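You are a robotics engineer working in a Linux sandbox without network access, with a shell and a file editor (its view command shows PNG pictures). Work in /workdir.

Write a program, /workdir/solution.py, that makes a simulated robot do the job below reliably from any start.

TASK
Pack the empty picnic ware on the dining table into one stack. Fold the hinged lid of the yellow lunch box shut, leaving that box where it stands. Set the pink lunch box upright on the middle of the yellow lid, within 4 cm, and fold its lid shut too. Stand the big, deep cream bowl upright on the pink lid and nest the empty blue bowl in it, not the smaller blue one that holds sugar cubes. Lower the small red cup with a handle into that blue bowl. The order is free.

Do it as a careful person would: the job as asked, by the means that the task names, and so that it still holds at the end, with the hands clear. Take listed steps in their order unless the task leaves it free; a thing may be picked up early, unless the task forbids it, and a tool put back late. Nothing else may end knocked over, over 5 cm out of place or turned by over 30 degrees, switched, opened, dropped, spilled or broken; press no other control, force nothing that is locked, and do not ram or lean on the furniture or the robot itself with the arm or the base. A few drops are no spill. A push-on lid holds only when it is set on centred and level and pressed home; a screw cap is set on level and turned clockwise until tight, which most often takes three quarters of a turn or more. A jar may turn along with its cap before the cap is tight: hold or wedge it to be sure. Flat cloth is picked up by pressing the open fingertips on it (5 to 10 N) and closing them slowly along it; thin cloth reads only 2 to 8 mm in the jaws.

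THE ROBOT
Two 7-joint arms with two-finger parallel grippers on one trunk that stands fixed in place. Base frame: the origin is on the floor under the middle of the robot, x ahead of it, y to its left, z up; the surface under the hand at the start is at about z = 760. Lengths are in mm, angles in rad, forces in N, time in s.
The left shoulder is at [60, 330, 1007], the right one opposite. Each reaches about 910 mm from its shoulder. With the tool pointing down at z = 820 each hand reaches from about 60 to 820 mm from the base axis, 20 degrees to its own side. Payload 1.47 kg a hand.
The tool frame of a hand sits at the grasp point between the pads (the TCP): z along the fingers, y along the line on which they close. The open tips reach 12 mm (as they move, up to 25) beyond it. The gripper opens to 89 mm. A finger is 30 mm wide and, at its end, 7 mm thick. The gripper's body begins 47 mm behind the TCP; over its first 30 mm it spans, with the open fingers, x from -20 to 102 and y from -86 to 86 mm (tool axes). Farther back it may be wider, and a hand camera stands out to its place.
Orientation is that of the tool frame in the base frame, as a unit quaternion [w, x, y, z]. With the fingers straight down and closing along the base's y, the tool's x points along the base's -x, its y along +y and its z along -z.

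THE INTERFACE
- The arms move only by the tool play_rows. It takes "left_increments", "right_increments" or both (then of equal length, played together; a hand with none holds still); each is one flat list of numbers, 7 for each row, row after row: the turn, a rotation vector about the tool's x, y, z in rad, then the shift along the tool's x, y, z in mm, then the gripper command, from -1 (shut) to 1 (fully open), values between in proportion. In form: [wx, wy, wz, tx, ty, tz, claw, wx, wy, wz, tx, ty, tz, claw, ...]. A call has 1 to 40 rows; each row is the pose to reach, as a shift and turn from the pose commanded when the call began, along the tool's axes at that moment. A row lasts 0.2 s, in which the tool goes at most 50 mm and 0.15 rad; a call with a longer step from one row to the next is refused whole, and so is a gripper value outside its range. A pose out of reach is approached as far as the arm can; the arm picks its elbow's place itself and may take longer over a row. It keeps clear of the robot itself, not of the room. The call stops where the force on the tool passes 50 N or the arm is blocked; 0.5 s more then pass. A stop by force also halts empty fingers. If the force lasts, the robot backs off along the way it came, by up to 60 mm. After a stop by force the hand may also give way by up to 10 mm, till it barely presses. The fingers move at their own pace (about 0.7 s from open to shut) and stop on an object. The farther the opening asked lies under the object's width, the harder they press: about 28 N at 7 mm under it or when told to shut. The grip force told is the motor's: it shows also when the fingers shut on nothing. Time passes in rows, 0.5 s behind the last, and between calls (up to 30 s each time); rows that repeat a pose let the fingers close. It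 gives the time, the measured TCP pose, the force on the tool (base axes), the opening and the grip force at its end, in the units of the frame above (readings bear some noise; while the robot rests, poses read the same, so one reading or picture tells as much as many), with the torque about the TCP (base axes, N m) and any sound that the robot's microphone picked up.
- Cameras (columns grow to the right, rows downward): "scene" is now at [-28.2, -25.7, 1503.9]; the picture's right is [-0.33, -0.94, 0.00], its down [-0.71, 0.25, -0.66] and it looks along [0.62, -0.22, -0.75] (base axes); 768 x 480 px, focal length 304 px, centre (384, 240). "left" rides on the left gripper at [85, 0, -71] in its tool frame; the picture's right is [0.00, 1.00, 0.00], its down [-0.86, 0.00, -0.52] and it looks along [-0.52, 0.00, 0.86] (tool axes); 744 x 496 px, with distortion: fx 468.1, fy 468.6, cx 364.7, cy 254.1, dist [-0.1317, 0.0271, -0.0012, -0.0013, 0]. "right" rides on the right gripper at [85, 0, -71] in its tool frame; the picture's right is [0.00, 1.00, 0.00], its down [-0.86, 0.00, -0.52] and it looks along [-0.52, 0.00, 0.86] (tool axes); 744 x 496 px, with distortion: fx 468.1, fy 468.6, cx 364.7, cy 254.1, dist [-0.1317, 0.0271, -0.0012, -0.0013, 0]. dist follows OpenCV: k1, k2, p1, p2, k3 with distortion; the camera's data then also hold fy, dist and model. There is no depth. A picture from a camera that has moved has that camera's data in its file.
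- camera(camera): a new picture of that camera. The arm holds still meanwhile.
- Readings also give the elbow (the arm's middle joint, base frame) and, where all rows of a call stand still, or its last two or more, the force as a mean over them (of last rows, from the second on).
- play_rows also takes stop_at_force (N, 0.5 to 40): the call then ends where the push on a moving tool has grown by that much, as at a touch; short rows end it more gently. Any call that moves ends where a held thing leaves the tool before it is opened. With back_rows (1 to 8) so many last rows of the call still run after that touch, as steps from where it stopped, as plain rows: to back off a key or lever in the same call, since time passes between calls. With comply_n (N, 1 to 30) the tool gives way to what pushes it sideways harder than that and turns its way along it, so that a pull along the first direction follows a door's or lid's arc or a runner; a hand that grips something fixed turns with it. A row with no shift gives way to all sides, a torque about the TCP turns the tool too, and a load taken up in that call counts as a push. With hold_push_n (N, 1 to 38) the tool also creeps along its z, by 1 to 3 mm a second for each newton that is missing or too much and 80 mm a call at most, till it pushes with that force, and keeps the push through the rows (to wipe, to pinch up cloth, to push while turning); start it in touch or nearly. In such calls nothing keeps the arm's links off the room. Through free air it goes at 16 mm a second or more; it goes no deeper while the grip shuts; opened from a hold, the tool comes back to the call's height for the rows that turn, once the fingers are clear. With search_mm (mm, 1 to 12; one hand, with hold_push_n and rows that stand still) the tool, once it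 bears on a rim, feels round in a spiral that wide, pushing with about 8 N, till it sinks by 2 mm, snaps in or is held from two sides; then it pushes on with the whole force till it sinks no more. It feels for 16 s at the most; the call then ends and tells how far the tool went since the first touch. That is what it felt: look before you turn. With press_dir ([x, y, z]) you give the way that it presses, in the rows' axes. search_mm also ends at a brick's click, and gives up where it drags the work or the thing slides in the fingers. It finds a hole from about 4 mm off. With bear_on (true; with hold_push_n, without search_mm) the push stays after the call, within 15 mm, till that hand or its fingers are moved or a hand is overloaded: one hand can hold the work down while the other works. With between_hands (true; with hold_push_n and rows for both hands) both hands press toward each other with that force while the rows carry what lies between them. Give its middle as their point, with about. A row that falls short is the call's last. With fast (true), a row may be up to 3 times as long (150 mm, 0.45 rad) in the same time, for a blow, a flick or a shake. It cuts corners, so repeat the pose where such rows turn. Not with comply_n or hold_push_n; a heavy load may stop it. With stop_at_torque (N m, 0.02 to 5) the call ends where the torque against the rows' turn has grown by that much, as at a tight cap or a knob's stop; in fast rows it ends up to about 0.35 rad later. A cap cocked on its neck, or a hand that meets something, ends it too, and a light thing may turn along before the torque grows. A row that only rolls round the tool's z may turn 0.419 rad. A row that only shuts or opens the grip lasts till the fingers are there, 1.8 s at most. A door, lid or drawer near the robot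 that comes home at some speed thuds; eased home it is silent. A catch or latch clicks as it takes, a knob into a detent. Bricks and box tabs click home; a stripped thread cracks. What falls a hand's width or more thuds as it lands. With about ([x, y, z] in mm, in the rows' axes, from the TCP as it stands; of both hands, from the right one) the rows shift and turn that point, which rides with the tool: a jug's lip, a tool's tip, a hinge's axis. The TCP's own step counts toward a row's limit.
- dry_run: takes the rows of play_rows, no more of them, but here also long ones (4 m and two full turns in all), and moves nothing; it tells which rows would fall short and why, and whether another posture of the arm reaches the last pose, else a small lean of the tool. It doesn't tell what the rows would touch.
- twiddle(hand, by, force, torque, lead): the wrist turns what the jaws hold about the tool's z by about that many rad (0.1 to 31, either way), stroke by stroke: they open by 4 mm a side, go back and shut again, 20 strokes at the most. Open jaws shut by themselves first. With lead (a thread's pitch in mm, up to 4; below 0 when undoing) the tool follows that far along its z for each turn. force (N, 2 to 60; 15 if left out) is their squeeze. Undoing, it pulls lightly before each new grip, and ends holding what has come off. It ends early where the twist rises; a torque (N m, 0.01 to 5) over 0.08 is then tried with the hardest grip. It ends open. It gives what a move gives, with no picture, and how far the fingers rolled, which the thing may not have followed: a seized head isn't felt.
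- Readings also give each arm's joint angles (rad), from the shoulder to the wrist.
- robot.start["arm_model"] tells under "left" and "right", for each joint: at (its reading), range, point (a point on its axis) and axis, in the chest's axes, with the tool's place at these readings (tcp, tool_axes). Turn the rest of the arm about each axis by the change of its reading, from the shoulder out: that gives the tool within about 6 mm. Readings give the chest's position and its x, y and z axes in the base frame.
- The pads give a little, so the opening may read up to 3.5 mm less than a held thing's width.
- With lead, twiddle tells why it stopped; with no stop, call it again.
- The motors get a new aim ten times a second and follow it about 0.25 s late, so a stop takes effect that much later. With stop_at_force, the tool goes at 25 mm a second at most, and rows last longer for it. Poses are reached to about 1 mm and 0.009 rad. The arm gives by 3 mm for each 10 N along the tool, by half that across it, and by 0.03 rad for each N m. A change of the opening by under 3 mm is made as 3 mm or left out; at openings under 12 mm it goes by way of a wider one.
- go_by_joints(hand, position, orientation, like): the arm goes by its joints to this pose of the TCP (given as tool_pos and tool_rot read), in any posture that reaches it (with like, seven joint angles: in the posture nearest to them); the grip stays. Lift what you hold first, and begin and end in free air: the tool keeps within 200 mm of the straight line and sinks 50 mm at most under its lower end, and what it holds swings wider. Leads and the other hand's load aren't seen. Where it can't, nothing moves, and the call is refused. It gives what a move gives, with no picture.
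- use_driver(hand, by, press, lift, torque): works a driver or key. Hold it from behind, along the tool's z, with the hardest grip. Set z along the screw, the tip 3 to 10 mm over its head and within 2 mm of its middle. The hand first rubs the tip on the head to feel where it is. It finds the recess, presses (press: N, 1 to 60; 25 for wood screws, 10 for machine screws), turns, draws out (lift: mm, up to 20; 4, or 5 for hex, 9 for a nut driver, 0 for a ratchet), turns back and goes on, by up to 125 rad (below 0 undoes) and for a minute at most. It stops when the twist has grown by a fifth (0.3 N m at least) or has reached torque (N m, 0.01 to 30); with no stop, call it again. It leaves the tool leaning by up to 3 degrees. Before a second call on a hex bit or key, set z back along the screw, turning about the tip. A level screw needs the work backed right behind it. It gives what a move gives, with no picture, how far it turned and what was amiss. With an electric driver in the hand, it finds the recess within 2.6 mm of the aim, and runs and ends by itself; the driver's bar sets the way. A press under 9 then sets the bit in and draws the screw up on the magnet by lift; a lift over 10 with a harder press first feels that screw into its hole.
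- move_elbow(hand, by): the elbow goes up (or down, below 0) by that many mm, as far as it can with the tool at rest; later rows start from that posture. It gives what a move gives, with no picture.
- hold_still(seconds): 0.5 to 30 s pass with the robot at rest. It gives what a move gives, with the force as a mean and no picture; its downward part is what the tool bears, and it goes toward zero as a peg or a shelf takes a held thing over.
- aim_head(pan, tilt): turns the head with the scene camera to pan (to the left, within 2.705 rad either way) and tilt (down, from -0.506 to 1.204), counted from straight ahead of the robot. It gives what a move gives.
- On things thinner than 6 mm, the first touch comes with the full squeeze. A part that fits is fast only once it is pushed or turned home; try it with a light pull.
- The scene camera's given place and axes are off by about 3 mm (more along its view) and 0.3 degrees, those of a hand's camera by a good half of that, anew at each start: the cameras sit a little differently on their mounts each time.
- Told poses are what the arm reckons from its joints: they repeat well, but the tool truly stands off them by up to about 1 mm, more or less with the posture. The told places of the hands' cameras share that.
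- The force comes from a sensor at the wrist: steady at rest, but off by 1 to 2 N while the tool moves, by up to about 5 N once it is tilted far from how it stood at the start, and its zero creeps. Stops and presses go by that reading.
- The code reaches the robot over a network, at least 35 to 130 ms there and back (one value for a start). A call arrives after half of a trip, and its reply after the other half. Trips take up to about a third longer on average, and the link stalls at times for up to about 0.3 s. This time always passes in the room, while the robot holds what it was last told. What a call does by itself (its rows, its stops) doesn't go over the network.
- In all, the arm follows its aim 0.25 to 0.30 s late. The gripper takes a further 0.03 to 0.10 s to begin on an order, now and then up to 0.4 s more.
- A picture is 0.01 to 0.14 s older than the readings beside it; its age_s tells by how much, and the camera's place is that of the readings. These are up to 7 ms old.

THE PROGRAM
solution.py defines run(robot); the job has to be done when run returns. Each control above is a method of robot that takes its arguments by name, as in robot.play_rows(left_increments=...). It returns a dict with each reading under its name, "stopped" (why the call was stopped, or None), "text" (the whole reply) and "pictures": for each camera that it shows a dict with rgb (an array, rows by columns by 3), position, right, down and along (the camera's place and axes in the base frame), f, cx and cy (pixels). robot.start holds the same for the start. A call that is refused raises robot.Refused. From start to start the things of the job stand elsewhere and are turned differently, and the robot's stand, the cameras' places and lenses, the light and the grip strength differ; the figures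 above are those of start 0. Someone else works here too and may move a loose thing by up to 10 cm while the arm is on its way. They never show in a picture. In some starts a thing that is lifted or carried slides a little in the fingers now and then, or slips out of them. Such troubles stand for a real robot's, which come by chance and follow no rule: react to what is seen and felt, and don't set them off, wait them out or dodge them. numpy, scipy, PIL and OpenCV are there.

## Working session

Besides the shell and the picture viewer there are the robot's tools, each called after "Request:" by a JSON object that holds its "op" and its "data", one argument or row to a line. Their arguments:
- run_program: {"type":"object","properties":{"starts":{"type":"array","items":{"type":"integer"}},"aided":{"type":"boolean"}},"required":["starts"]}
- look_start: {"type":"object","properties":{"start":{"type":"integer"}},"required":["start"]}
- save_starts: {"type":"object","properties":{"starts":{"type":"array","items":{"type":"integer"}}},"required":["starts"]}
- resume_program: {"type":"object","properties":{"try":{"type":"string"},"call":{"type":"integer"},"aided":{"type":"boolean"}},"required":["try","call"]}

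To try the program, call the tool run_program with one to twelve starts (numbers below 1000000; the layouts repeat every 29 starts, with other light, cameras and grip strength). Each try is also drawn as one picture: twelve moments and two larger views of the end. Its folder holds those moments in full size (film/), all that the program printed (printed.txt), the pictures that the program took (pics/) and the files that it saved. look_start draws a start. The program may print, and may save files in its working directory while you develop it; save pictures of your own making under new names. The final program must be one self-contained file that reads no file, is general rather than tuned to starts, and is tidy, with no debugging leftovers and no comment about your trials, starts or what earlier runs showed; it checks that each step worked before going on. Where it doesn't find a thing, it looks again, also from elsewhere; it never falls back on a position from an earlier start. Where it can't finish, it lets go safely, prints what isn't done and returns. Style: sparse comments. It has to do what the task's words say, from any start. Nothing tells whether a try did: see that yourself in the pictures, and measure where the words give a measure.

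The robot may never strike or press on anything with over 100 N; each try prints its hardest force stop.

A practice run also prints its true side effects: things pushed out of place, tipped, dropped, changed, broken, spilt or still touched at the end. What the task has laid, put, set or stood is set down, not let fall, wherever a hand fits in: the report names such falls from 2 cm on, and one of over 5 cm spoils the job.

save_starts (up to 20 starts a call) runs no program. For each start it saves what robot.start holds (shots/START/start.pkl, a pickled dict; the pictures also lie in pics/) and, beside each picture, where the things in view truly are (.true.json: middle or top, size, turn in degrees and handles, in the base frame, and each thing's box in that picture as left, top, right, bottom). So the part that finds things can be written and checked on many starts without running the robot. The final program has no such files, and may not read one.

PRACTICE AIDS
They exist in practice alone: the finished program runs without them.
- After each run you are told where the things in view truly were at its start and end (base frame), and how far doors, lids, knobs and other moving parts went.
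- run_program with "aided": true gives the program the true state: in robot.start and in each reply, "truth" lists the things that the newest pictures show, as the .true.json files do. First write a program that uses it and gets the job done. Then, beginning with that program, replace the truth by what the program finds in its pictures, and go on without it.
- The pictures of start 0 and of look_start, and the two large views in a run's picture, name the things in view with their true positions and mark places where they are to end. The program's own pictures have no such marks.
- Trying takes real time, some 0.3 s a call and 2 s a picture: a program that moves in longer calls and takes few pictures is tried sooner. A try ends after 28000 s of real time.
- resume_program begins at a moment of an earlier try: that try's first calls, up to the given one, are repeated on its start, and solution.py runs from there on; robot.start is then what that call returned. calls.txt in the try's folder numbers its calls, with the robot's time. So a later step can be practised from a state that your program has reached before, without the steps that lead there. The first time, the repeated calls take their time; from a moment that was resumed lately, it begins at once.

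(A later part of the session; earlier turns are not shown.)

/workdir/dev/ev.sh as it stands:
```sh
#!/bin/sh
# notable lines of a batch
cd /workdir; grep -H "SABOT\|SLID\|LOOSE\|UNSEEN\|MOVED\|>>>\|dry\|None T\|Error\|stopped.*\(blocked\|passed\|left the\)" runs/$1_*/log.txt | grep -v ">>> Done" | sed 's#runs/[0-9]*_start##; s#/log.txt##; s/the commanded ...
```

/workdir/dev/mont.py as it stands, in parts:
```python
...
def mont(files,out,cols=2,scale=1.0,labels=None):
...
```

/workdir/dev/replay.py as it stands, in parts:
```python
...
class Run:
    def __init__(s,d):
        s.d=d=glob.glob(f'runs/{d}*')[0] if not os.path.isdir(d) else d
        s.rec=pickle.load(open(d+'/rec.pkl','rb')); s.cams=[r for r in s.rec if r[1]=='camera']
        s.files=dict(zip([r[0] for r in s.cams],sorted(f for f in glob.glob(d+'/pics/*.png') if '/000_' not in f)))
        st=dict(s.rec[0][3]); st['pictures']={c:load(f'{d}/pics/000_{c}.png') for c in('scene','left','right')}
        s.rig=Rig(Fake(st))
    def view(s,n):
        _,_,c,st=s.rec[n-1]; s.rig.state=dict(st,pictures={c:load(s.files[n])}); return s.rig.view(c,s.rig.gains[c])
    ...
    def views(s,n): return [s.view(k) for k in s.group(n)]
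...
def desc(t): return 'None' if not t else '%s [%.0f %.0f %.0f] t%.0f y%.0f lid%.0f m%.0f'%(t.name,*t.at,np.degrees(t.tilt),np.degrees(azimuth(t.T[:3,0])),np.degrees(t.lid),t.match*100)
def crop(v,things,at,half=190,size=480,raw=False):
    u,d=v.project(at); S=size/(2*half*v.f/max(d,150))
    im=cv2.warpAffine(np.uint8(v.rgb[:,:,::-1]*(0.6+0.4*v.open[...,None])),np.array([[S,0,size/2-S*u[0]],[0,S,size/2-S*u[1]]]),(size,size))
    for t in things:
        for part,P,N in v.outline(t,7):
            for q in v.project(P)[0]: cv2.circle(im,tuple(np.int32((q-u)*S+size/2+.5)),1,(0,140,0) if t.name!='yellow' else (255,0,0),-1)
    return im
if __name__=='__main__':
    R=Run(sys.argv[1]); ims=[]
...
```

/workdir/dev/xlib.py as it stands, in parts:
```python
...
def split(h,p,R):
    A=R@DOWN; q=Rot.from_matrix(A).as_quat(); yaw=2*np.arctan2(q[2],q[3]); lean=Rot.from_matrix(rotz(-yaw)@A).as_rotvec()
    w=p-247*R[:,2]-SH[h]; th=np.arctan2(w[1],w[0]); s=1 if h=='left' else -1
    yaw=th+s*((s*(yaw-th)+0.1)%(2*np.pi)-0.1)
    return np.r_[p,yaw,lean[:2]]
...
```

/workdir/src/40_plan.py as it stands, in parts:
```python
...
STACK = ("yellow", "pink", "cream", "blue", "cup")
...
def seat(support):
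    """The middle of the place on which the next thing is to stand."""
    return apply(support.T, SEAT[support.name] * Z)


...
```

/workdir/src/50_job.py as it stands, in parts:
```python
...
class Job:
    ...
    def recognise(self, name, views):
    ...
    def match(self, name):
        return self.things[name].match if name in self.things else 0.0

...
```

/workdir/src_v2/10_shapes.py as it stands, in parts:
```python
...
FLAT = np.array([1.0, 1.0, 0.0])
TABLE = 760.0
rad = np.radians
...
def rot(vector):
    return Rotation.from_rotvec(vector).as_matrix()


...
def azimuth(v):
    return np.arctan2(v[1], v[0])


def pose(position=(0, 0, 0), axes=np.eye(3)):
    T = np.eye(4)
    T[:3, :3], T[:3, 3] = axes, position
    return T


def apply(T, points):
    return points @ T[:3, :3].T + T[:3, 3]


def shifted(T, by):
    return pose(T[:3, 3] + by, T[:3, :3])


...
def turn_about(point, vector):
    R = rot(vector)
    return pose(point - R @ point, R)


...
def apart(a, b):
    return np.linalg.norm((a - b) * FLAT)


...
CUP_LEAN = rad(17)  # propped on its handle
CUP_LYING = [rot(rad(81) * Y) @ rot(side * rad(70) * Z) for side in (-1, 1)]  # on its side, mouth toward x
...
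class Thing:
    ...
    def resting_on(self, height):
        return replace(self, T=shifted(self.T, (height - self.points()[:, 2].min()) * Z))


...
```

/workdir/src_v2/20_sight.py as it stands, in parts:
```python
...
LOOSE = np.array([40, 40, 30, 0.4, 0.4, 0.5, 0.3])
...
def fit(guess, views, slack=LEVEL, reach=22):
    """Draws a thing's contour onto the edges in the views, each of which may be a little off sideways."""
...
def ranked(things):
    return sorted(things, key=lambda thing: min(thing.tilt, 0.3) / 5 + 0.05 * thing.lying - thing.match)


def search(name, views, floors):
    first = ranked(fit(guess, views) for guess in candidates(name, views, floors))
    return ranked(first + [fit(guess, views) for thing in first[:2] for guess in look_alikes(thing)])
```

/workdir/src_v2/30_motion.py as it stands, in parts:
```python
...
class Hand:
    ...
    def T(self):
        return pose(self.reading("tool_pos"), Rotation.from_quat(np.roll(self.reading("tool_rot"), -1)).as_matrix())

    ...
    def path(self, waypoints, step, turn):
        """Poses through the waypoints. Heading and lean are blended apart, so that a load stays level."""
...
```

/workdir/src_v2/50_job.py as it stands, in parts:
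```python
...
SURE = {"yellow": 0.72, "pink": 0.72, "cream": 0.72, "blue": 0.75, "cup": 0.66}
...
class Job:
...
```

```bash
cd /workdir && cp dev/clean_v2.py solution.py; dev/ev.sh 018; for d in runs/018_*; do echo $d; sed -n '/SABOTAGE cup/,$p' $d/log.txt | grep "PLAN\|see .* cup" | cut -c1-170; done
```

```text
23:SABOTAGE cup[736 344 906] t1 y16 m75
23:>>> lower the cup into the blue bowl: cup slipped out
23: near #160 cup[424 -156 851] t34 y40 m76 T[397 127 779] t84 y-29 MOVED
23:>>> lower the cup into the blue bowl: no hand can take cup
23: near #171 cup[418 -153 848] t36 y72 m70 T[397 127 779] t84 y-29 MOVED
23:>>> lower the cup into the blue bowl: no hand can take cup
23: near #182 cup[424 -155 851] t33 y40 m77 T[397 127 779] t84 y-29 MOVED
23:>>> lower the cup into the blue bowl: no hand can take cup
23: near #193 cup[423 -156 851] t34 y40 m78 T[397 127 779] t84 y-29 MOVED
23:>>> lower the cup into the blue bowl: no hand can take cup
23: near #204 cup[424 -157 851] t35 y37 m80 T[397 127 779] t84 y-29 MOVED
23:>>> lower the cup into the blue bowl: no hand can take cup
23: near #215 cup[424 -155 851] t33 y40 m76 T[397 127 779] t84 y-29 MOVED
23:>>> lower the cup into the blue bowl: no hand can take cup
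23:>>> Not done: lower the cup into the blue bowl
24:SABOTAGE cup[693 313 932] t1 y7 m71
24:>>> lower the cup into the blue bowl: cup slipped out
24: near #131 cup[512 -80 861] t0 y-16 m57 T[712 358 779] t84 y-18 MOVED
24:>>> lower the cup into the blue bowl: no hand can take cup
24: near #141 cup[444 -141 860] t0 y86 m54 T[712 358 779] t84 y-18 MOVED
24:>>> lower the cup into the blue bowl: no hand can take cup
24: near #149 cup[490 -168 861] t0 y-11 m53 T[712 358 779] t84 y-18 MOVED
24:>>> lower the cup into the blue bowl: no hand can take cup
24: near #159 cup[472 -87 861] t0 y-126 m57 T[712 358 779] t84 y-18 MOVED
24:>>> lower the cup into the blue bowl: no hand can take cup
24: near #170 cup[509 -78 861] t0 y-16 m57 T[712 358 779] t84 y-18 MOVED
24:>>> lower the cup into the blue bowl: no hand can take cup
24: near #181 cup[464 -66 861] t0 y161 m53 T[712 358 779] t84 y-18 MOVED
24:>>> lower the cup into the blue bowl: no hand can take cup
24: near #189 cup[490 -171 861] t0 y-29 m49 T[712 358 779] t84 y-18 MOVED
24:>>> lower the cup into the blue bowl: no hand can take cup
24:>>> Not done: lower the cup into the blue bowl
25:SABOTAGE cup[403 286 1024] t0 y168 m86
25:>>> lower the cup into the blue bowl: cup slipped out
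25:>>> lower the cup into the blue bowl: no hand can take cup
25:>>> lower the cup into the blue bowl: no hand can take cup
25:>>> lower the cup into the blue bowl: no hand can take cup
25:>>> lower the cup into the blue bowl: no hand can take cup
25:>>> lower the cup into the blue bowl: no hand can take cup
25:>>> lower the cup into the blue bowl: no hand can take cup
25:>>> lower the cup into the blue bowl: no hand can take cup
25:>>> Not done: lower the cup into the blue bowl
26:SABOTAGE cup[579 153 976] t1 y40 m68
26:>>> lower the cup into the blue bowl: cup slipped out
26: near #158 cup[452 -190 860] t17 y36 m74 T[396 79 779] t84 y-28 MOVED
26:>>> lower the cup into the blue bowl: no hand can take cup
26: near #165 cup[458 -196 860] t17 y6 m86 T[396 79 779] t84 y-28 MOVED
26:>>> lower the cup into the blue bowl: no hand can take cup
26: near #172 cup[384 -204 934] t17 y-174 m93 T[396 79 779] t84 y-28 MOVED
26:>>> lower the cup into the blue bowl: no hand can take cup
26: near #179 cup[382 -204 934] t17 y-178 m94 T[396 79 779] t84 y-28 MOVED
26:>>> lower the cup into the blue bowl: no hand can take cup
26: near #186 cup[382 -205 934] t17 y-179 m93 T[396 79 779] t84 y-28 MOVED
26:>>> lower the cup into the blue bowl: no hand can take cup
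26: near #193 cup[443 -224 861] t0 y-76 m70 T[396 79 779] t84 y-28 MOVED
26:>>> lower the cup into the blue bowl: no hand can take cup
26:>>> Not done: lower the cup into the blue bowl
27:SABOTAGE cup[551 239 913] t1 y24 m63
27:>>> lower the cup into the blue bowl: cup slipped out
27:>>> lower the cup into the blue bowl: no hand can take cup
27:>>> lower the cup into the blue bowl: no hand can take cup
27:>>> lower the cup into the blue bowl: no hand can take cup
27:>>> lower the cup into the blue bowl: no hand can take cup
27:>>> lower the cup into the blue bowl: no hand can take cup
27:>>> lower the cup into the blue bowl: no hand can take cup
27:>>> lower the cup into the blue bowl: no hand can take cup
27:>>> Not done: lower the cup into the blue bowl
28: see #96 cream None T[440 -197 944] t0
28: see #99 cream None T[440 -197 944] t0
28:SABOTAGE cup[737 251 948] t0 y178 m83
28:>>> lower the cup into the blue bowl: cup slipped out
28:>>> lower the cup into the blue bowl: no hand can take cup
28:>>> lower the cup into the blue bowl: no hand can take cup
28:>>> lower the cup into the blue bowl: no hand can take cup
28:>>> lower the cup into the blue bowl: no hand can take cup
28: dry run fails left [754 337 803] [-0.01 -0.59 -0.8 ] [376 105 814] [ 0.63  0.32 -0.71]
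28: dry run fails left [754 337 803] [-0.01 -0.59 -0.8 ] [376 105 814] [ 0.63  0.32 -0.71]
28: dry run fails left [753 340 803] [ 0.02 -0.69 -0.73] [377 105 817] [ 0.55  0.28 -0.79]
28: dry run fails left [754 334 803] [-0.03 -0.49 -0.87] [376 105 811] [ 0.7   0.36 -0.62]
28: dry run fails left [753 340 803] [ 0.02 -0.69 -0.73] [377 105 817] [ 0.55  0.28 -0.79]
28: dry run fails left [754 334 803] [-0.03 -0.49 -0.87] [416 110 803] [ 0.09 -0.49 -0.87]
28: dry run fails left [754 334 803] [-0.03 -0.49 -0.87] [458 158 803] [ 0.09 -0.49 -0.87]
28: dry run fails left [754 337 803] [-0.01 -0.59 -0.8 ] [457 160 803] [ 0.13 -0.58 -0.8 ]
28: dry run fails left [754 337 803] [-0.01 -0.59 -0.8 ] [457 160 803] [ 0.13 -0.58 -0.8 ]
28: dry run fails left [753 340 803] [ 0.02 -0.69 -0.73] [456 163 803] [ 0.18 -0.66 -0.73]
28: dry run fails left [753 340 803] [ 0.02 -0.69 -0.73] [415 -204 974] [ 0.61 -0.03 -0.79]
28: dry run fails left [753 340 803] [ 0.02 -0.69 -0.73] [414 -198 974] [ 0.57 -0.24 -0.79]
28: dry run fails left [754 337 803] [-0.01 -0.59 -0.8 ] [418 -184 971] [ 0.32 -0.63 -0.71]
28: dry run fails left [754 337 803] [-0.01 -0.59 -0.8 ] [438 -177 971] [-0.39 -0.59 -0.71]
28: dry run fails left [753 344 802] [ 0.04 -0.78 -0.63] [416 -205 979] [ 0.5  -0.03 -0.87]
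28:>>> lower the cup into the blue bowl: no hand can take cup
28:>>> lower the cup into the blue bowl: no hand can take cup
28:>>> lower the cup into the blue bowl: no hand can take cup
28:>>> Not done: lower the cup into the blue bowl
runs/018_start23
 see #129 cup[747 318 778] t81 y40 m75 T[747 316 779] t84 y32
PLAN cup left at [734 303 799] z [ 0.41 -0.28 -0.87] x [ 0.57 -0.67  0.48] cost 15.5 to [377 132 799] z [-0.07 -0.49 -0.87] cost 1.8
 see #154 cup[396 127 778] t81 y-22 m77 T[397 127 779] t84 y-29
PLAN cup left at [368 112 803] z [ 0.35  0.51 -0.79] x [-0.1  -0.82 -0.57] cost 23.0 to [393 127 814] z [-0.13 -0.69 -0.71] cost 5.9
 see #157 cup[395 123 778] t81 y-25 m56 T[397 127 779] t84 y-29
 see #160 cup[424 -156 851] t34 y40 m76 T[397 127 779] t84 y-29
 see #165 cup[396 128 778] t81 y-22 m78 T[397 127 779] t84 y-29
PLAN cup left at [368 113 803] z [ 0.35  0.51 -0.79] x [-0.09 -0.82 -0.57] cost 23.8 to [393 127 814] z [-0.13 -0.69 -0.71] cost 5.9
 see #168 cup[396 124 778] t81 y-25 m58 T[397 127 779] t84 y-29
 see #171 cup[418 -153 848] t36 y72 m70 T[397 127 779] t84 y-29
 see #176 cup[396 128 778] t81 y-22 m78 T[397 127 779] t84 y-29
PLAN cup left at [368 113 803] z [ 0.35  0.5  -0.79] x [-0.1  -0.82 -0.57] cost 22.6 to [393 127 814] z [-0.13 -0.69 -0.71] cost 5.9
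 see #179 cup[396 124 778] t81 y-25 m62 T[397 127 779] t84 y-29
 see #182 cup[424 -155 851] t33 y40 m77 T[397 127 779] t84 y-29
 see #187 cup[396 128 778] t81 y-22 m76 T[397 127 779] t84 y-29
PLAN cup left at [368 113 803] z [ 0.35  0.5  -0.79] x [-0.1  -0.82 -0.57] cost 22.6 to [393 127 814] z [-0.13 -0.69 -0.71] cost 5.9
 see #190 cup[396 124 778] t81 y-25 m57 T[397 127 779] t84 y-29
 see #193 cup[423 -156 851] t34 y40 m78 T[397 127 779] t84 y-29
 see #198 cup[396 127 778] t81 y-22 m77 T[397 127 779] t84 y-29
PLAN cup left at [368 113 803] z [ 0.35  0.5  -0.79] x [-0.1  -0.82 -0.57] cost 22.6 to [393 127 814] z [-0.13 -0.69 -0.71] cost 5.9
 see #201 cup[396 124 778] t81 y-26 m58 T[397 127 779] t84 y-29
 see #204 cup[424 -157 851] t35 y37 m80 T[397 127 779] t84 y-29
 see #209 cup[396 128 778] t81 y-22 m76 T[397 127 779] t84 y-29
PLAN cup left at [368 113 803] z [ 0.35  0.5  -0.79] x [-0.1  -0.82 -0.57] cost 22.6 to [393 127 814] z [-0.13 -0.69 -0.71] cost 5.9
 see #212 cup[395 124 778] t81 y-25 m57 T[397 127 779] t84 y-29
 see #215 cup[424 -155 851] t33 y40 m76 T[397 127 779] t84 y-29
 see #220 cup[396 128 778] t81 y-22 m76 T[397 127 779] t84 y-29
runs/018_start24
 see #128 cup[708 356 778] t81 y-20 m76 T[708 357 779] t84 y-12
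PLAN cup left at [694 384 802] z [ 0.08 -0.57 -0.82] x [ 0.55  0.71 -0.44] cost 40.2 to [380 100 811] z [ 0.53  0.59 -0.62] cost 15.2
 see #131 cup[512 -80 861] t0 y-16 m57 T[712 358 779] t84 y-18
 see #135 cup[712 358 778] t81 y-24 m82 T[712 358 779] t84 y-18
PLAN cup left at [700 387 802] z [ 0.04 -0.57 -0.82] x [ 0.6   0.67 -0.44] cost 45.9 to [380 100 811] z [ 0.53  0.59 -0.62] cost 15.2
 see #138 cup[714 357 778] t81 y-22 m58 T[712 358 779] t84 y-18
 see #141 cup[444 -141 860] t0 y86 m54 T[712 358 779] t84 y-18
 see #146 cup[711 357 778] t81 y-25 m82 T[712 358 779] t84 y-18
PLAN cup left at [700 386 802] z [ 0.03 -0.57 -0.82] x [ 0.61  0.65 -0.44] cost 47.4 to [380 100 811] z [ 0.53  0.59 -0.62] cost 15.2
 see #149 cup[490 -168 861] t0 y-11 m53 T[712 358 779] t84 y-18
 see #153 cup[712 358 778] t81 y-23 m82 T[712 358 779] t84 y-18
PLAN cup left at [699 386 802] z [ 0.04 -0.57 -0.82] x [ 0.59  0.67 -0.44] cost 45.1 to [380 100 811] z [ 0.53  0.59 -0.62] cost 15.2
 see #156 cup[714 357 778] t81 y-22 m57 T[712 358 779] t84 y-18
 see #159 cup[472 -87 861] t0 y-126 m57 T[712 358 779] t84 y-18
 see #164 cup[712 358 778] t81 y-23 m84 T[712 358 779] t84 y-18
PLAN cup left at [700 387 802] z [ 0.05 -0.57 -0.82] x [ 0.59  0.68 -0.44] cost 44.2 to [380 100 811] z [ 0.53  0.59 -0.62] cost 15.2
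 see #167 cup[714 357 778] t81 y-22 m58 T[712 358 779] t84 y-18
 see #170 cup[509 -78 861] t0 y-16 m57 T[712 358 779] t84 y-18
 see #175 cup[712 357 778] t81 y-24 m85 T[712 358 779] t84 y-18
PLAN cup left at [700 386 802] z [ 0.03 -0.57 -0.82] x [ 0.61  0.66 -0.44] cost 46.7 to [380 100 811] z [ 0.53  0.59 -0.62] cost 15.2
 see #178 cup[714 357 778] t81 y-22 m57 T[712 358 779] t84 y-18
 see #181 cup[464 -66 861] t0 y161 m53 T[712 358 779] t84 y-18
 see #186 cup[712 357 778] t81 y-24 m82 T[712 358 779] t84 y-18
PLAN cup left at [700 386 802] z [ 0.04 -0.57 -0.82] x [ 0.6   0.67 -0.44] cost 46.1 to [380 100 811] z [ 0.53  0.59 -0.62] cost 15.2
 see #189 cup[490 -171 861] t0 y-29 m49 T[712 358 779] t84 y-18
 see #193 cup[712 358 778] t81 y-23 m84 T[712 358 779] t84 y-18
runs/018_start25
 see #129 cup[406 -67 861] t0 y23 m59 T[411 348 779] t84 y180
 see #132 cup[405 -66 861] t0 y23 m59 T[411 348 779] t84 y180
 see #135 cup[405 -67 861] t0 y23 m59 T[411 348 779] t84 y180
 see #138 cup[406 -67 861] t0 y23 m59 T[411 348 779] t84 y180
 see #141 cup[405 -67 861] t0 y23 m59 T[411 348 779] t84 y180
 see #144 cup[405 -67 861] t0 y23 m59 T[411 348 779] t84 y180
 see #147 cup[405 -66 861] t0 y23 m59 T[411 348 779] t84 y180
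 see #150 cup[405 -67 861] t0 y23 m59 T[411 348 779] t84 y180
runs/018_start26
 see #130 cup[618 120 778] t81 y60 m87 T[619 121 779] t84 y51
PLAN cup left at [612 101 799] z [ 0.48 -0.12 -0.87] x [ 0.76 -0.43  0.48] cost 14.8 to [377 84 799] z [-0.07 -0.49 -0.87] cost 1.9
 see #155 cup[394 77 778] t81 y-24 m67 T[396 79 779] t84 y-28
PLAN cup left at [365 60 802] z [ 0.38  0.59 -0.71] x [-0.08 -0.75 -0.66] cost 27.3 to [393 126 817] z [-0.12 -0.6  -0.79] cost 1.3
 see #158 cup[452 -190 860] t17 y36 m74 T[396 79 779] t84 y-28
 see #162 cup[394 78 778] t81 y-23 m67 T[396 79 779] t84 y-28
PLAN cup left at [365 60 802] z [ 0.37  0.59 -0.71] x [-0.07 -0.75 -0.66] cost 27.3 to [393 126 817] z [-0.12 -0.6  -0.79] cost 1.3
 see #165 cup[458 -196 860] t17 y6 m86 T[396 79 779] t84 y-28
 see #169 cup[394 78 778] t81 y-23 m66 T[396 79 779] t84 y-28
PLAN cup left at [365 60 802] z [ 0.38  0.59 -0.71] x [-0.07 -0.75 -0.66] cost 27.3 to [393 126 817] z [-0.12 -0.6  -0.79] cost 1.3
 see #172 cup[384 -204 934] t17 y-174 m93 T[396 79 779] t84 y-28
 see #176 cup[394 78 778] t81 y-23 m67 T[396 79 779] t84 y-28
PLAN cup left at [365 60 802] z [ 0.37  0.59 -0.71] x [-0.07 -0.75 -0.66] cost 27.3 to [393 126 817] z [-0.12 -0.6  -0.79] cost 1.3
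 see #179 cup[382 -204 934] t17 y-178 m94 T[396 79 779] t84 y-28
 see #183 cup[394 78 778] t81 y-23 m68 T[396 79 779] t84 y-28
PLAN cup left at [365 61 802] z [ 0.37  0.59 -0.71] x [-0.07 -0.75 -0.66] cost 27.3 to [393 126 817] z [-0.12 -0.6  -0.79] cost 1.3
 see #186 cup[382 -205 934] t17 y-179 m93 T[396 79 779] t84 y-28
 see #190 cup[394 78 778] t81 y-23 m67 T[396 79 779] t84 y-28
PLAN cup left at [365 60 802] z [ 0.37  0.59 -0.71] x [-0.07 -0.75 -0.66] cost 27.3 to [393 126 817] z [-0.12 -0.6  -0.79] cost 1.3
 see #193 cup[443 -224 861] t0 y-76 m70 T[396 79 779] t84 y-28
 see #197 cup[394 78 778] t81 y-23 m66 T[396 79 779] t84 y-28
runs/018_start27
 see #131 cup[465 -68 861] t0 y160 m58 T[539 287 779] t84 y21
 see #134 cup[466 -67 861] t0 y160 m56 T[539 287 779] t84 y21
 see #137 cup[465 -68 861] t0 y161 m57 T[539 287 779] t84 y21
 see #140 cup[465 -67 861] t0 y160 m57 T[539 287 779] t84 y21
 see #143 cup[465 -67 861] t0 y160 m57 T[539 287 779] t84 y21
 see #146 cup[493 -91 861] t0 y-60 m57 T[539 287 779] t84 y21
 see #149 cup[465 -68 861] t0 y160 m57 T[539 287 779] t84 y21
 see #152 cup[465 -67 861] t0 y160 m57 T[539 287 779] t84 y21
runs/018_start28
 see #129 cup[462 -114 861] t0 y22 m55 T[735 311 779] t84 y177
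 see #132 cup[437 -218 860] t17 y-85 m63 T[735 311 779] t84 y177
 see #136 cup[462 -114 861] t0 y22 m54 T[735 311 779] t84 y177
 see #139 cup[460 -220 860] t17 y-12 m59 T[735 311 779] t84 y177
 see #143 cup[462 -114 860] t0 y22 m56 T[735 311 779] t84 y177
 see #146 cup[462 -114 860] t0 y23 m55 T[735 311 779] t84 y177
 see #149 cup[460 -220 860] t17 y-12 m59 T[735 311 779] t84 y177
 see #153 cup[463 -114 861] t0 y22 m54 T[735 311 779] t84 y177
 see #156 cup[456 -208 861] t0 y-29 m53 T[735 311 779] t84 y177
 see #160 cup[738 311 778] t81 y-175 m64 T[735 311 779] t84 y177
 see #164 cup[462 -114 861] t0 y22 m55 T[735 311 779] t84 y177
 see #167 cup[437 -218 860] t17 y-84 m61 T[735 311 779] t84 y177
 see #171 cup[462 -114 861] t0 y22 m54 T[735 311 779] t84 y177
 see #174 cup[459 -182 860] t17 y14 m58 T[735 311 779] t84 y177
 see #178 cup[462 -114 860] t0 y22 m56 T[735 311 779] t84 y177
```

```bash
cd /workdir && cat > dev/t8.py <<'E'
import sys; sys.path.insert(0,'dev')
from replay import *
ims=[]
for run,n,at,yaw in (('018_start23',157,(397,127),0),('018_start26',158,(396,79),0),('018_start24',138,(712,358),0)):
    R=Run(run); V=[R.view(k) for k in range(n-1,n+1) if R.rec[k-1][1]=='camera']
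    F=search('cup',V,[(np.array([*at,TABLE]),40)]); print(run,desc(F[0]),[desc(fit(F[0],[v])) for v in V],desc(fit(F[0],V,LOOSE,14)))
    ims+=[crop(v,[F[0]],F[0].middle,70,400) for v in V]
R=Run('018_start26'); V=R.views(172); c=fit(Thing('cup',pose([384+18,-204+2,908],rot(rad(-174)*Z))@turn_about(20*X,CUP_LEAN*Y)),V); print(desc(c))
ims+=[crop(v,[c],c.middle,170,400) for v in V]
mont(ims,'view/a.png',4,1)
E
python3 dev/t8.py; grep -n "" runs/018_start24/log.txt | sed -n '/SABOTAGE cup/,$p' | head -24 | cut -c1-180
```

```text
117:SABOTAGE cup[693 313 932] t1 y7 m71
118:   #119 t210 l n1 [671 312 951] F[-0.1, -0.4, -0.5] g66.0  heard: thud
119:   #121 t213 l n1 [671 312 951] F[-0.2, -0.4, -0.5] g0.0  
120:   #122 t215 l n1 [671 312 951] F[-0.2, -0.5, -0.4] g69.9  
121:   #123 t217 l n8 [660 310 994] F[-0.5, -0.4, -0.5] g69.9  
122:   #124 t218 l n3 [649 309 1032] F[-0.4, -0.3, -0.6] g69.9  
123:>>> lower the cup into the blue bowl: cup slipped out
124:   #125 t223 l n20 [310 499 1191] F[0.2, -0.3, 0.0] g69.9  
125: see #128 cup[708 356 778] t81 y-20 m76 T[708 357 779] t84 y-12
126: see #128 blue[427 -148 943] t0 m94 T[427 -148 944] t0
127:PLAN cup left at [694 384 802] z [ 0.08 -0.57 -0.82] x [ 0.55  0.71 -0.44] cost 40.2 to [380 100 811] z [ 0.53  0.59 -0.62] cost 15.2
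128:   #129 t232 l n18 [685 444 890] F[-0.5, -3.3, 2.9] g73.2  
129: see #131 cup[512 -80 861] t0 y-16 m57 T[712 358 779] t84 y-18
130: near #131 cup[512 -80 861] t0 y-16 m57 T[712 358 779] t84 y-18 MOVED
131:>>> lower the cup into the blue bowl: no hand can take cup
132:   #132 t239 l n18 [308 505 1188] F[-0.2, -0.1, 0.0] g73.2  
133: see #135 cup[712 358 778] t81 y-24 m82 T[712 358 779] t84 y-18
134: see #135 blue[426 -148 943] t0 m94 T[427 -148 944] t0
135:PLAN cup left at [700 387 802] z [ 0.04 -0.57 -0.82] x [ 0.6   0.67 -0.44] cost 45.9 to [380 100 811] z [ 0.53  0.59 -0.62] cost 15.2
136:   #136 t248 l n18 [697 446 893] F[0.0, -2.9, 1.3] g73.2  
137: see #138 cup[714 357 778] t81 y-22 m58 T[712 358 779] t84 y-18
138: near #138 cup[714 357 778] t81 y-22 m58 T[712 358 779] t84 y-18 
139:   #139 t251 l n5 [698 412 840] F[-0.3, -0.1, 0.3] g73.2  
140: see #141 cup[444 -141 860] t0 y86 m54 T[712 358 779] t84 y-18Traceback (most recent call last):
  File "/workdir/dev/t8.py", line 6, in <module>
    F=search('cup',V,[(np.array([*at,TABLE]),40)]); print(run,desc(F[0]),[desc(fit(F[0],[v])) for v in V],desc(fit(F[0],V,LOOSE,14)))
                                                                   ~^^^
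IndexError: list index out of range
```

View /workdir/view/a.png

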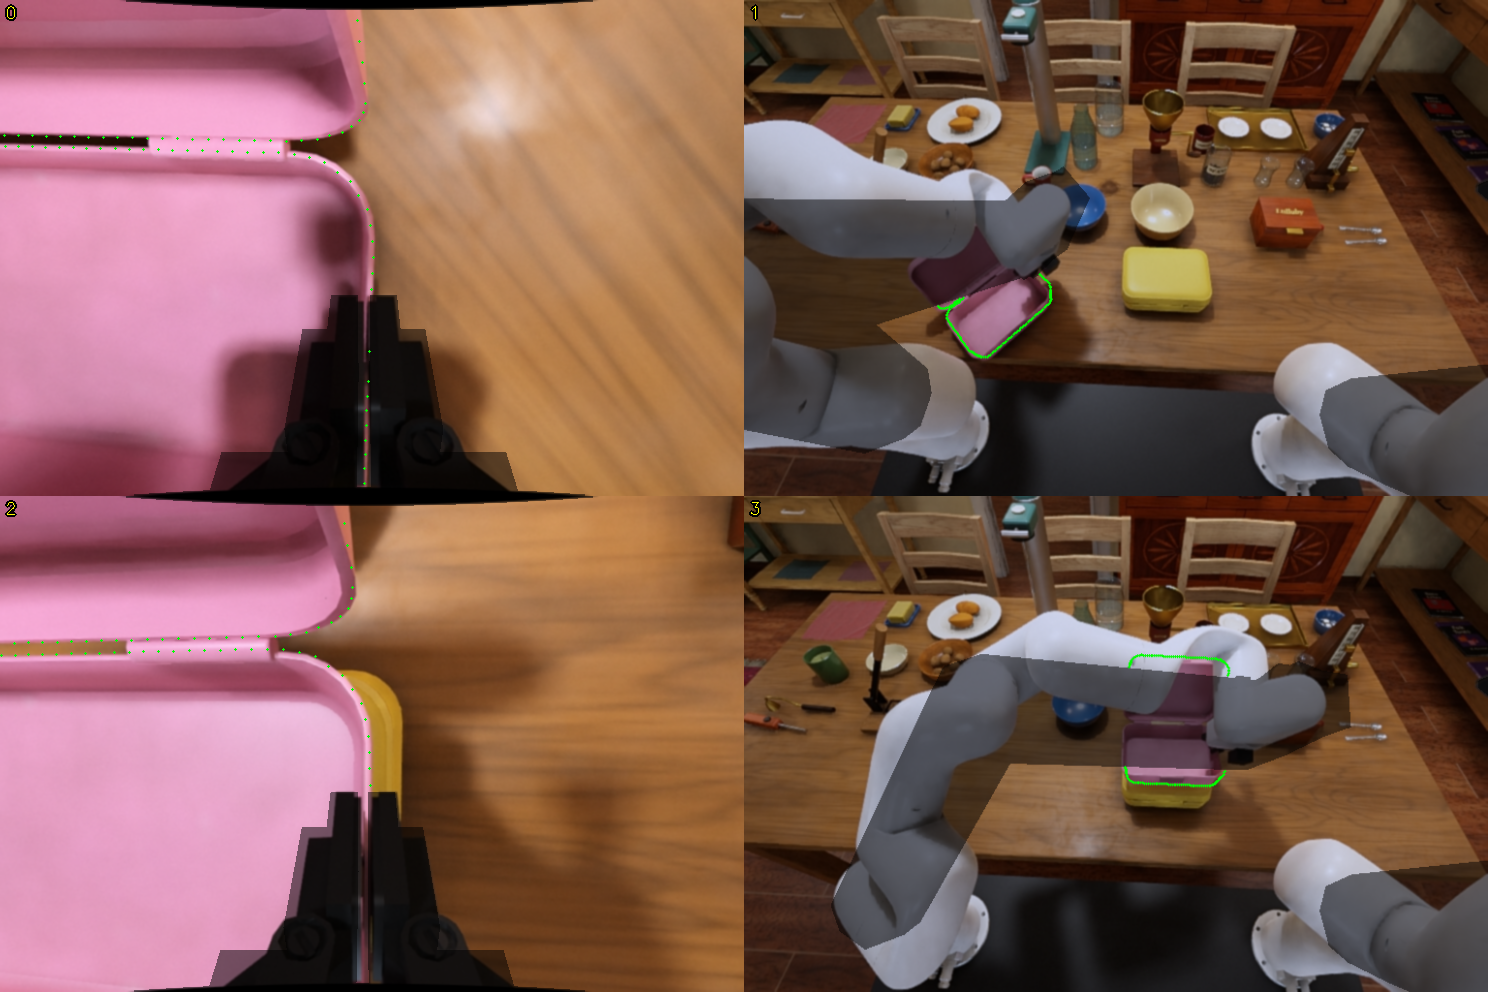

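View /workdir/runs/018_start24/film.png

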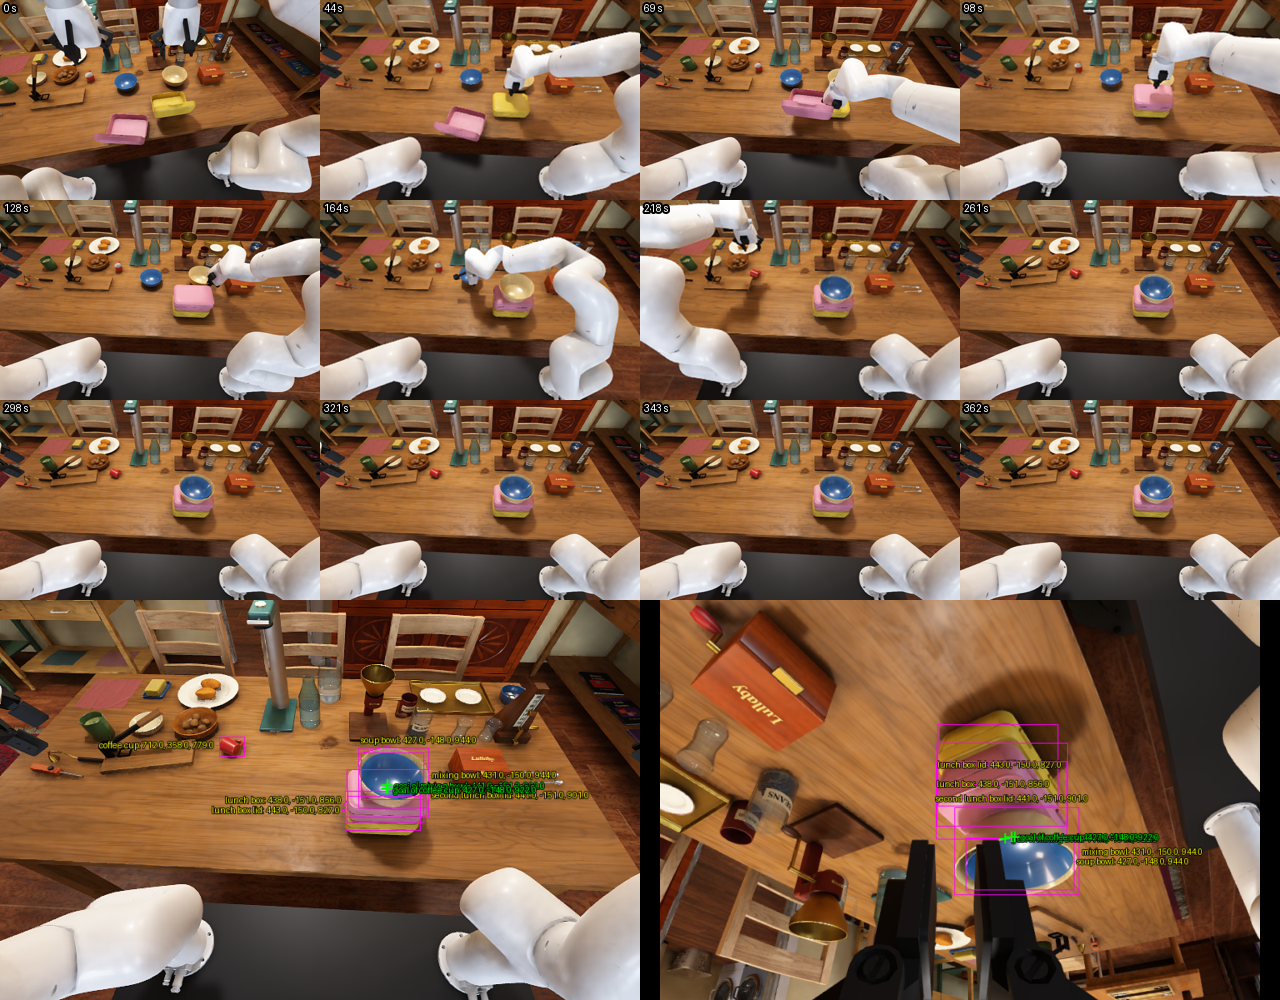

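```bash
cd /workdir && cat > dev/t8.py <<'E'
import sys; sys.path.insert(0,'dev')
from replay import *
ims=[]
def lying(at,yaw,V):
    F=[]
    for A in CUP_LYING:
        R=rot((rad(yaw)-azimuth(A[:,0]))*Z)@A; c=Thing('cup',pose(axes=R)).resting_on(TABLE)
        c=replace(c,T=shifted(c.T,(np.array([*at,0])-apply(c.T,np.array([19,0,27.5])))*FLAT)); F.append(fit(c,V))
    return ranked(F)[0]
for run,ns,at,yaw in (('018_start23',(155,156,158,159),(396,125),-24),('018_start26',(156,157),(394,77),-24),('018_start24',(129,130,137,138,140),(713,357),-22)):
    R=Run(run)
    for k in ns:
        if R.rec[k-1][1]!='camera' or R.rec[k-1][2]=='scene': continue
        v=R.view(k); c=lying(at,yaw,[v]); l=fit(c,[v],LOOSE,14); print(run,k,desc(c),'|',desc(l),np.round(l.T[2,:3],2))
        ims.append(crop(v,[c],c.middle,70,400))
R=Run('018_start26'); V=R.views(172); c=fit(Thing('cup',pose([384+18,-204+2,908],rot(rad(-174)*Z))@turn_about(20*X,CUP_LEAN*Y)),V); print(desc(c))
ims+=[crop(v,[c],c.middle,170,400) for v in V]
mont(ims,'view/a.png',4,1)
E
rm view/a.png; python3 dev/t8.py
```

```text
018_start23 156 cup [390 156 780] t81 y-25 lid0 m56 | cup [388 156 781] t82 y-25 lid0 m56 [-0.36  0.92  0.14]
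018_start23 159 cup [388 157 780] t81 y-24 lid0 m49 | cup [389 156 784] t85 y-23 lid0 m50 [-0.35  0.93  0.08]
018_start26 157 cup [390 110 780] t81 y-25 lid0 m54 | cup [390 108 786] t85 y-24 lid0 m54 [-0.36  0.93  0.08]
018_start24 130 cup [686 338 780] t81 y-22 lid0 m37 | cup [686 339 783] t83 y-22 lid0 m37 [-0.34 -0.93  0.12]
018_start24 137 cup [686 338 780] t81 y-21 lid0 m37 | cup [686 339 782] t82 y-22 lid0 m36 [-0.34 -0.93  0.14]
018_start24 140 cup [686 338 780] t81 y-22 lid0 m31 | cup [687 340 786] t87 y-23 lid0 m30 [-0.36 -0.93  0.06]
cup [406 -204 914] t17 y-174 lid0 m89
```

View /workdir/view/a.png

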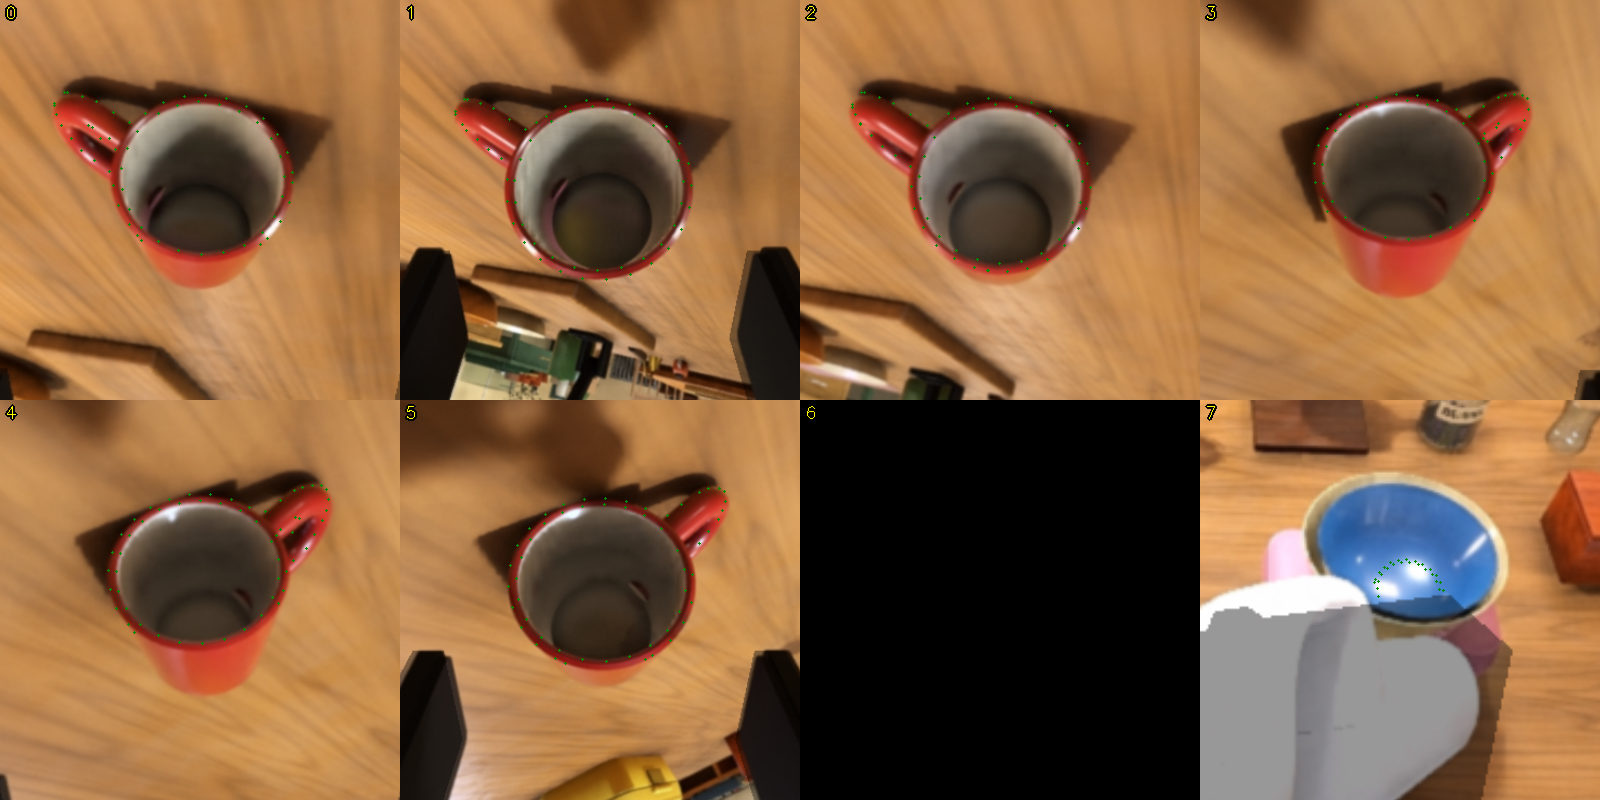

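```bash
cd /workdir && nproc && cat > dev/t9.py <<'E'
"""Replays every recorded recognise(name) with no prior; prints true and best false match."""
import sys,re,os; os.environ['OMP_NUM_THREADS']=os.environ['OPENBLAS_NUM_THREADS']='1'; sys.path.insert(0,'dev')
from replay import *
from multiprocessing import Pool
cv2.setNumThreads(1)
CEN={'cup':[19,0,27.5],'cream':[0,0,35.5],'blue':[0,0,30.5]}
def centre(t): return apply(t.T,np.array(CEN.get(t.name,[0,0,21.5])))
def one(a):
    d,name=a; R=Run(d); out=[]; known={}; last=None
    for l in open(d+'/log.txt'):
        m=re.match(r' (see|near|held) #(\d+) (\w+)(?:\[(.*?)\] t(\d+)(?: y(-?\d+))?(?: lid(\d+))? m(\d+)| None) ?(?:T\[(.*?)\])?',l)
        if not m: continue
        n,k=int(m[2]),m[3]
        if k==name and m[1]!='held' and m[9]:
            true=np.array(m[9].split(),float); V=R.views(n); key=(len(V),tuple(np.round(true/8)),tuple(np.round(V[0].origin/30)),tuple(sorted((q,round(t.at[2]/30)) for q,t in known.items())))
            if key!=last:
                last=key; job=Job.__new__(Job); job.things={q:t for q,t in known.items() if q!=name}; job.mistaken=[]; seen=[]
                global search
                s0=search
                def search(*a):
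                    r=s0(*a); seen.extend(r); return r
                r=job.recognise(name,V); search=s0
                good=max([t.match for t in seen+[r] if t and np.linalg.norm(centre(t)-true)<16]+[0]); bad=max([(t.match,desc(t)) for t in seen+[r] if t and np.linalg.norm(centre(t)-true)>40]+[(0,'')])
                out.append((d[5:],n,len(V),true,good,*bad))
        if m[4]:
            R_=rot(rad(float(m[6] or 0))*Z); c=np.array(m[4].split(),float)
            if m[1]=='held' and k!='cup':
                below=known.get(STACK[STACK.index(k)-1])
                if below and apart(c,below.at)<40: known[k]=Thing(k,pose(seat(below),R_),0,.9)
            else: known[k]=Thing(k,pose(c-R_@np.array(CEN.get(k,[0,0,21.5])),R_),rad(float(m[7] or 0)),int(m[8])/100)
            if k=='pink' and 'yellow' in known: known['yellow']=replace(known['yellow'],lid=0) if m[1]!='see' else known['yellow']
    return out
if __name__=='__main__':
    name=sys.argv[1]; ds=sorted(d for p in sys.argv[2:] for d in glob.glob(f'runs/{p}*') if os.path.exists(d+'/rec.pkl'))
    with Pool(os.cpu_count()) as P: rows=sum(P.map(one,[(d,name) for d in ds]),[])
    g=np.array([r[4] for r in rows]); b=np.array([r[5] for r in rows])
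    print(len(rows),'true pct',np.percentile(g,[2,5,10,25,50]).round(2),'false pct',np.percentile(b,[50,90,97,100]).round(2))
    for r in rows:
        if r[4]<SURE[name] or r[5]>0.42: print(*r[:4],'true %.2f false %.2f'%r[4:6],r[6] if r[5]>.42 else '')
E
time python3 dev/t9.py cup 013 014 018 2>&1 | tail -70 | cut -c1-150
```

```text
2
014_start21 213 3 [350. -97. 947.] true 0.00 false 0.00 
018_start23 157 2 [397. 127. 779.] true 0.00 false 0.00 
018_start23 160 2 [397. 127. 779.] true 0.00 false 0.70 cup [403 -181 837] t36 y73 lid0 m70
018_start23 160 2 [397. 127. 779.] true 0.00 false 0.70 cup [403 -181 837] t36 y73 lid0 m70
018_start23 168 2 [397. 127. 779.] true 0.00 false 0.00 
018_start23 171 2 [397. 127. 779.] true 0.00 false 0.74 cup [401 -177 839] t34 y41 lid0 m74
018_start23 171 2 [397. 127. 779.] true 0.00 false 0.74 cup [401 -177 839] t34 y41 lid0 m74
018_start23 179 2 [397. 127. 779.] true 0.62 false 0.00 
018_start23 182 2 [397. 127. 779.] true 0.00 false 0.77 cup [402 -178 838] t34 y41 lid0 m77
018_start23 182 2 [397. 127. 779.] true 0.00 false 0.77 cup [402 -178 838] t34 y41 lid0 m77
018_start23 190 2 [397. 127. 779.] true 0.00 false 0.00 
018_start23 193 2 [397. 127. 779.] true 0.00 false 0.80 cup [401 -178 839] t35 y38 lid0 m80
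018_start23 193 2 [397. 127. 779.] true 0.00 false 0.80 cup [401 -178 839] t35 y38 lid0 m80
018_start23 201 2 [397. 127. 779.] true 0.00 false 0.00 
018_start23 204 2 [397. 127. 779.] true 0.00 false 0.81 cup [401 -179 838] t35 y33 lid0 m81
018_start23 204 2 [397. 127. 779.] true 0.00 false 0.81 cup [401 -179 838] t35 y33 lid0 m81
018_start23 212 2 [397. 127. 779.] true 0.00 false 0.00 
018_start23 215 2 [397. 127. 779.] true 0.00 false 0.76 cup [401 -177 839] t33 y39 lid0 m76
018_start23 215 2 [397. 127. 779.] true 0.00 false 0.76 cup [401 -177 839] t33 y39 lid0 m76
018_start24 111 1 [772. 353. 788.] true 0.00 false 0.00 
018_start24 131 2 [712. 358. 779.] true 0.00 false 0.57 cup [497 -75 834] t0 y-36 lid0 m57
018_start24 131 2 [712. 358. 779.] true 0.00 false 0.57 cup [497 -75 834] t0 y-36 lid0 m57
018_start24 138 2 [712. 358. 779.] true 0.58 false 0.00 
018_start24 141 2 [712. 358. 779.] true 0.00 false 0.56 cup [483 -72 834] t0 y-128 lid0 m56
018_start24 141 2 [712. 358. 779.] true 0.00 false 0.56 cup [483 -72 834] t0 y-128 lid0 m56
018_start24 149 2 [712. 358. 779.] true 0.57 false 0.00 
018_start24 149 2 [712. 358. 779.] true 0.57 false 0.00 
018_start24 156 2 [712. 358. 779.] true 0.00 false 0.57 cup [492 -74 834] t0 y-15 lid0 m57
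018_start24 159 2 [712. 358. 779.] true 0.00 false 0.57 cup [485 -72 834] t0 y162 lid0 m57
018_start24 159 2 [712. 358. 779.] true 0.00 false 0.57 cup [485 -72 834] t0 y162 lid0 m57
018_start24 167 2 [712. 358. 779.] true 0.00 false 0.57 cup [490 -73 834] t0 y-16 lid0 m57
018_start24 170 2 [712. 358. 779.] true 0.00 false 0.57 cup [470 -73 839] t17 y4 lid0 m57
018_start24 170 2 [712. 358. 779.] true 0.00 false 0.57 cup [470 -73 839] t17 y4 lid0 m57
018_start24 178 2 [712. 358. 779.] true 0.57 false 0.00 
018_start24 181 2 [712. 358. 779.] true 0.00 false 0.52 cup [482 -73 834] t0 y161 lid0 m52
018_start24 181 2 [712. 358. 779.] true 0.00 false 0.52 cup [482 -73 834] t0 y161 lid0 m52
018_start24 189 2 [712. 358. 779.] true 0.00 false 0.47 cup [474 -162 833] t0 y1 lid0 m47
018_start24 189 2 [712. 358. 779.] true 0.00 false 0.47 cup [474 -162 833] t0 y1 lid0 m47
018_start25 129 3 [411. 348. 779.] true 0.00 false 0.59 cup [378 -72 833] t0 y160 lid0 m59
018_start25 132 3 [411. 348. 779.] true 0.00 false 0.58 cup [378 -72 833] t0 y160 lid0 m58
018_start26 113 1 [698. 183. 788.] true 0.00 false 0.00 
018_start26 155 3 [396.  79. 779.] true 0.00 false 0.57 cup [441 -126 833] t0 y19 lid0 m57
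018_start26 158 2 [396.  79. 779.] true 0.00 false 0.76 cup [433 -198 839] t17 y2 lid0 m76
018_start26 158 2 [396.  79. 779.] true 0.00 false 0.76 cup [433 -198 839] t17 y2 lid0 m76
018_start26 165 2 [396.  79. 779.] true 0.00 false 0.87 cup [431 -199 839] t17 y6 lid0 m87
018_start26 165 2 [396.  79. 779.] true 0.00 false 0.87 cup [431 -199 839] t17 y6 lid0 m87
018_start26 172 2 [396.  79. 779.] true 0.00 false 0.82 cup [431 -199 839] t17 y2 lid0 m82
018_start26 172 2 [396.  79. 779.] true 0.00 false 0.82 cup [431 -199 839] t17 y2 lid0 m82
018_start26 179 2 [396.  79. 779.] true 0.00 false 0.83 cup [432 -198 839] t17 y2 lid0 m83
018_start26 179 2 [396.  79. 779.] true 0.00 false 0.83 cup [432 -198 839] t17 y2 lid0 m83
018_start26 186 2 [396.  79. 779.] true 0.00 false 0.93 cup [403 -202 918] t17 y-179 lid0 m93
018_start26 186 2 [396.  79. 779.] true 0.00 false 0.93 cup [403 -202 918] t17 y-179 lid0 m93
018_start26 193 2 [396.  79. 779.] true 0.00 false 0.68 cup [438 -207 833] t0 y-50 lid0 m68
018_start26 193 2 [396.  79. 779.] true 0.00 false 0.68 cup [438 -207 833] t0 y-50 lid0 m68
018_start27 131 3 [539. 287. 779.] true 0.00 false 0.57 cup [483 -74 834] t0 y160 lid0 m57
018_start27 134 3 [539. 287. 779.] true 0.00 false 0.57 cup [484 -75 834] t0 y-66 lid0 m57
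018_start28 129 3 [735. 311. 779.] true 0.00 false 0.55 cup [444 -121 833] t0 y22 lid0 m55
018_start28 132 2 [735. 311. 779.] true 0.00 false 0.58 cup [434 -214 839] t17 y-12 lid0 m58
018_start28 136 3 [735. 311. 779.] true 0.00 false 0.53 cup [445 -121 833] t0 y22 lid0 m53
018_start28 139 2 [735. 311. 779.] true 0.00 false 0.59 cup [434 -214 839] t17 y-12 lid0 m59
018_start28 143 3 [735. 311. 779.] true 0.00 false 0.55 cup [445 -121 833] t0 y22 lid0 m55
018_start28 149 2 [735. 311. 779.] true 0.00 false 0.59 cup [434 -214 839] t17 y-12 lid0 m59
018_start28 153 3 [735. 311. 779.] true 0.00 false 0.54 cup [445 -121 833] t0 y22 lid0 m54
018_start28 156 2 [735. 311. 779.] true 0.00 false 0.72 cup [440 -239 843] t36 y-10 lid0 m72
018_start28 160 2 [735. 311. 779.] true 0.64 false 0.00 
018_start28 164 3 [735. 311. 779.] true 0.00 false 0.55 cup [445 -121 833] t0 y22 lid0 m55
018_start28 167 2 [735. 311. 779.] true 0.00 false 0.53 cup [439 -199 833] t0 y-29 lid0 m53
018_start28 171 3 [735. 311. 779.] true 0.00 false 0.54 cup [444 -121 833] t0 y22 lid0 m54
018_start28 174 2 [735. 311. 779.] true 0.00 false 0.57 cup [433 -189 839] t17 y15 lid0 m57
018_start28 178 3 [735. 311. 779.] true 0.00 false 0.56 cup [445 -121 833] t0 y22 lid0 m56
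real	5m27.438s
user	10m40.852s
sys	0m1.368s
```

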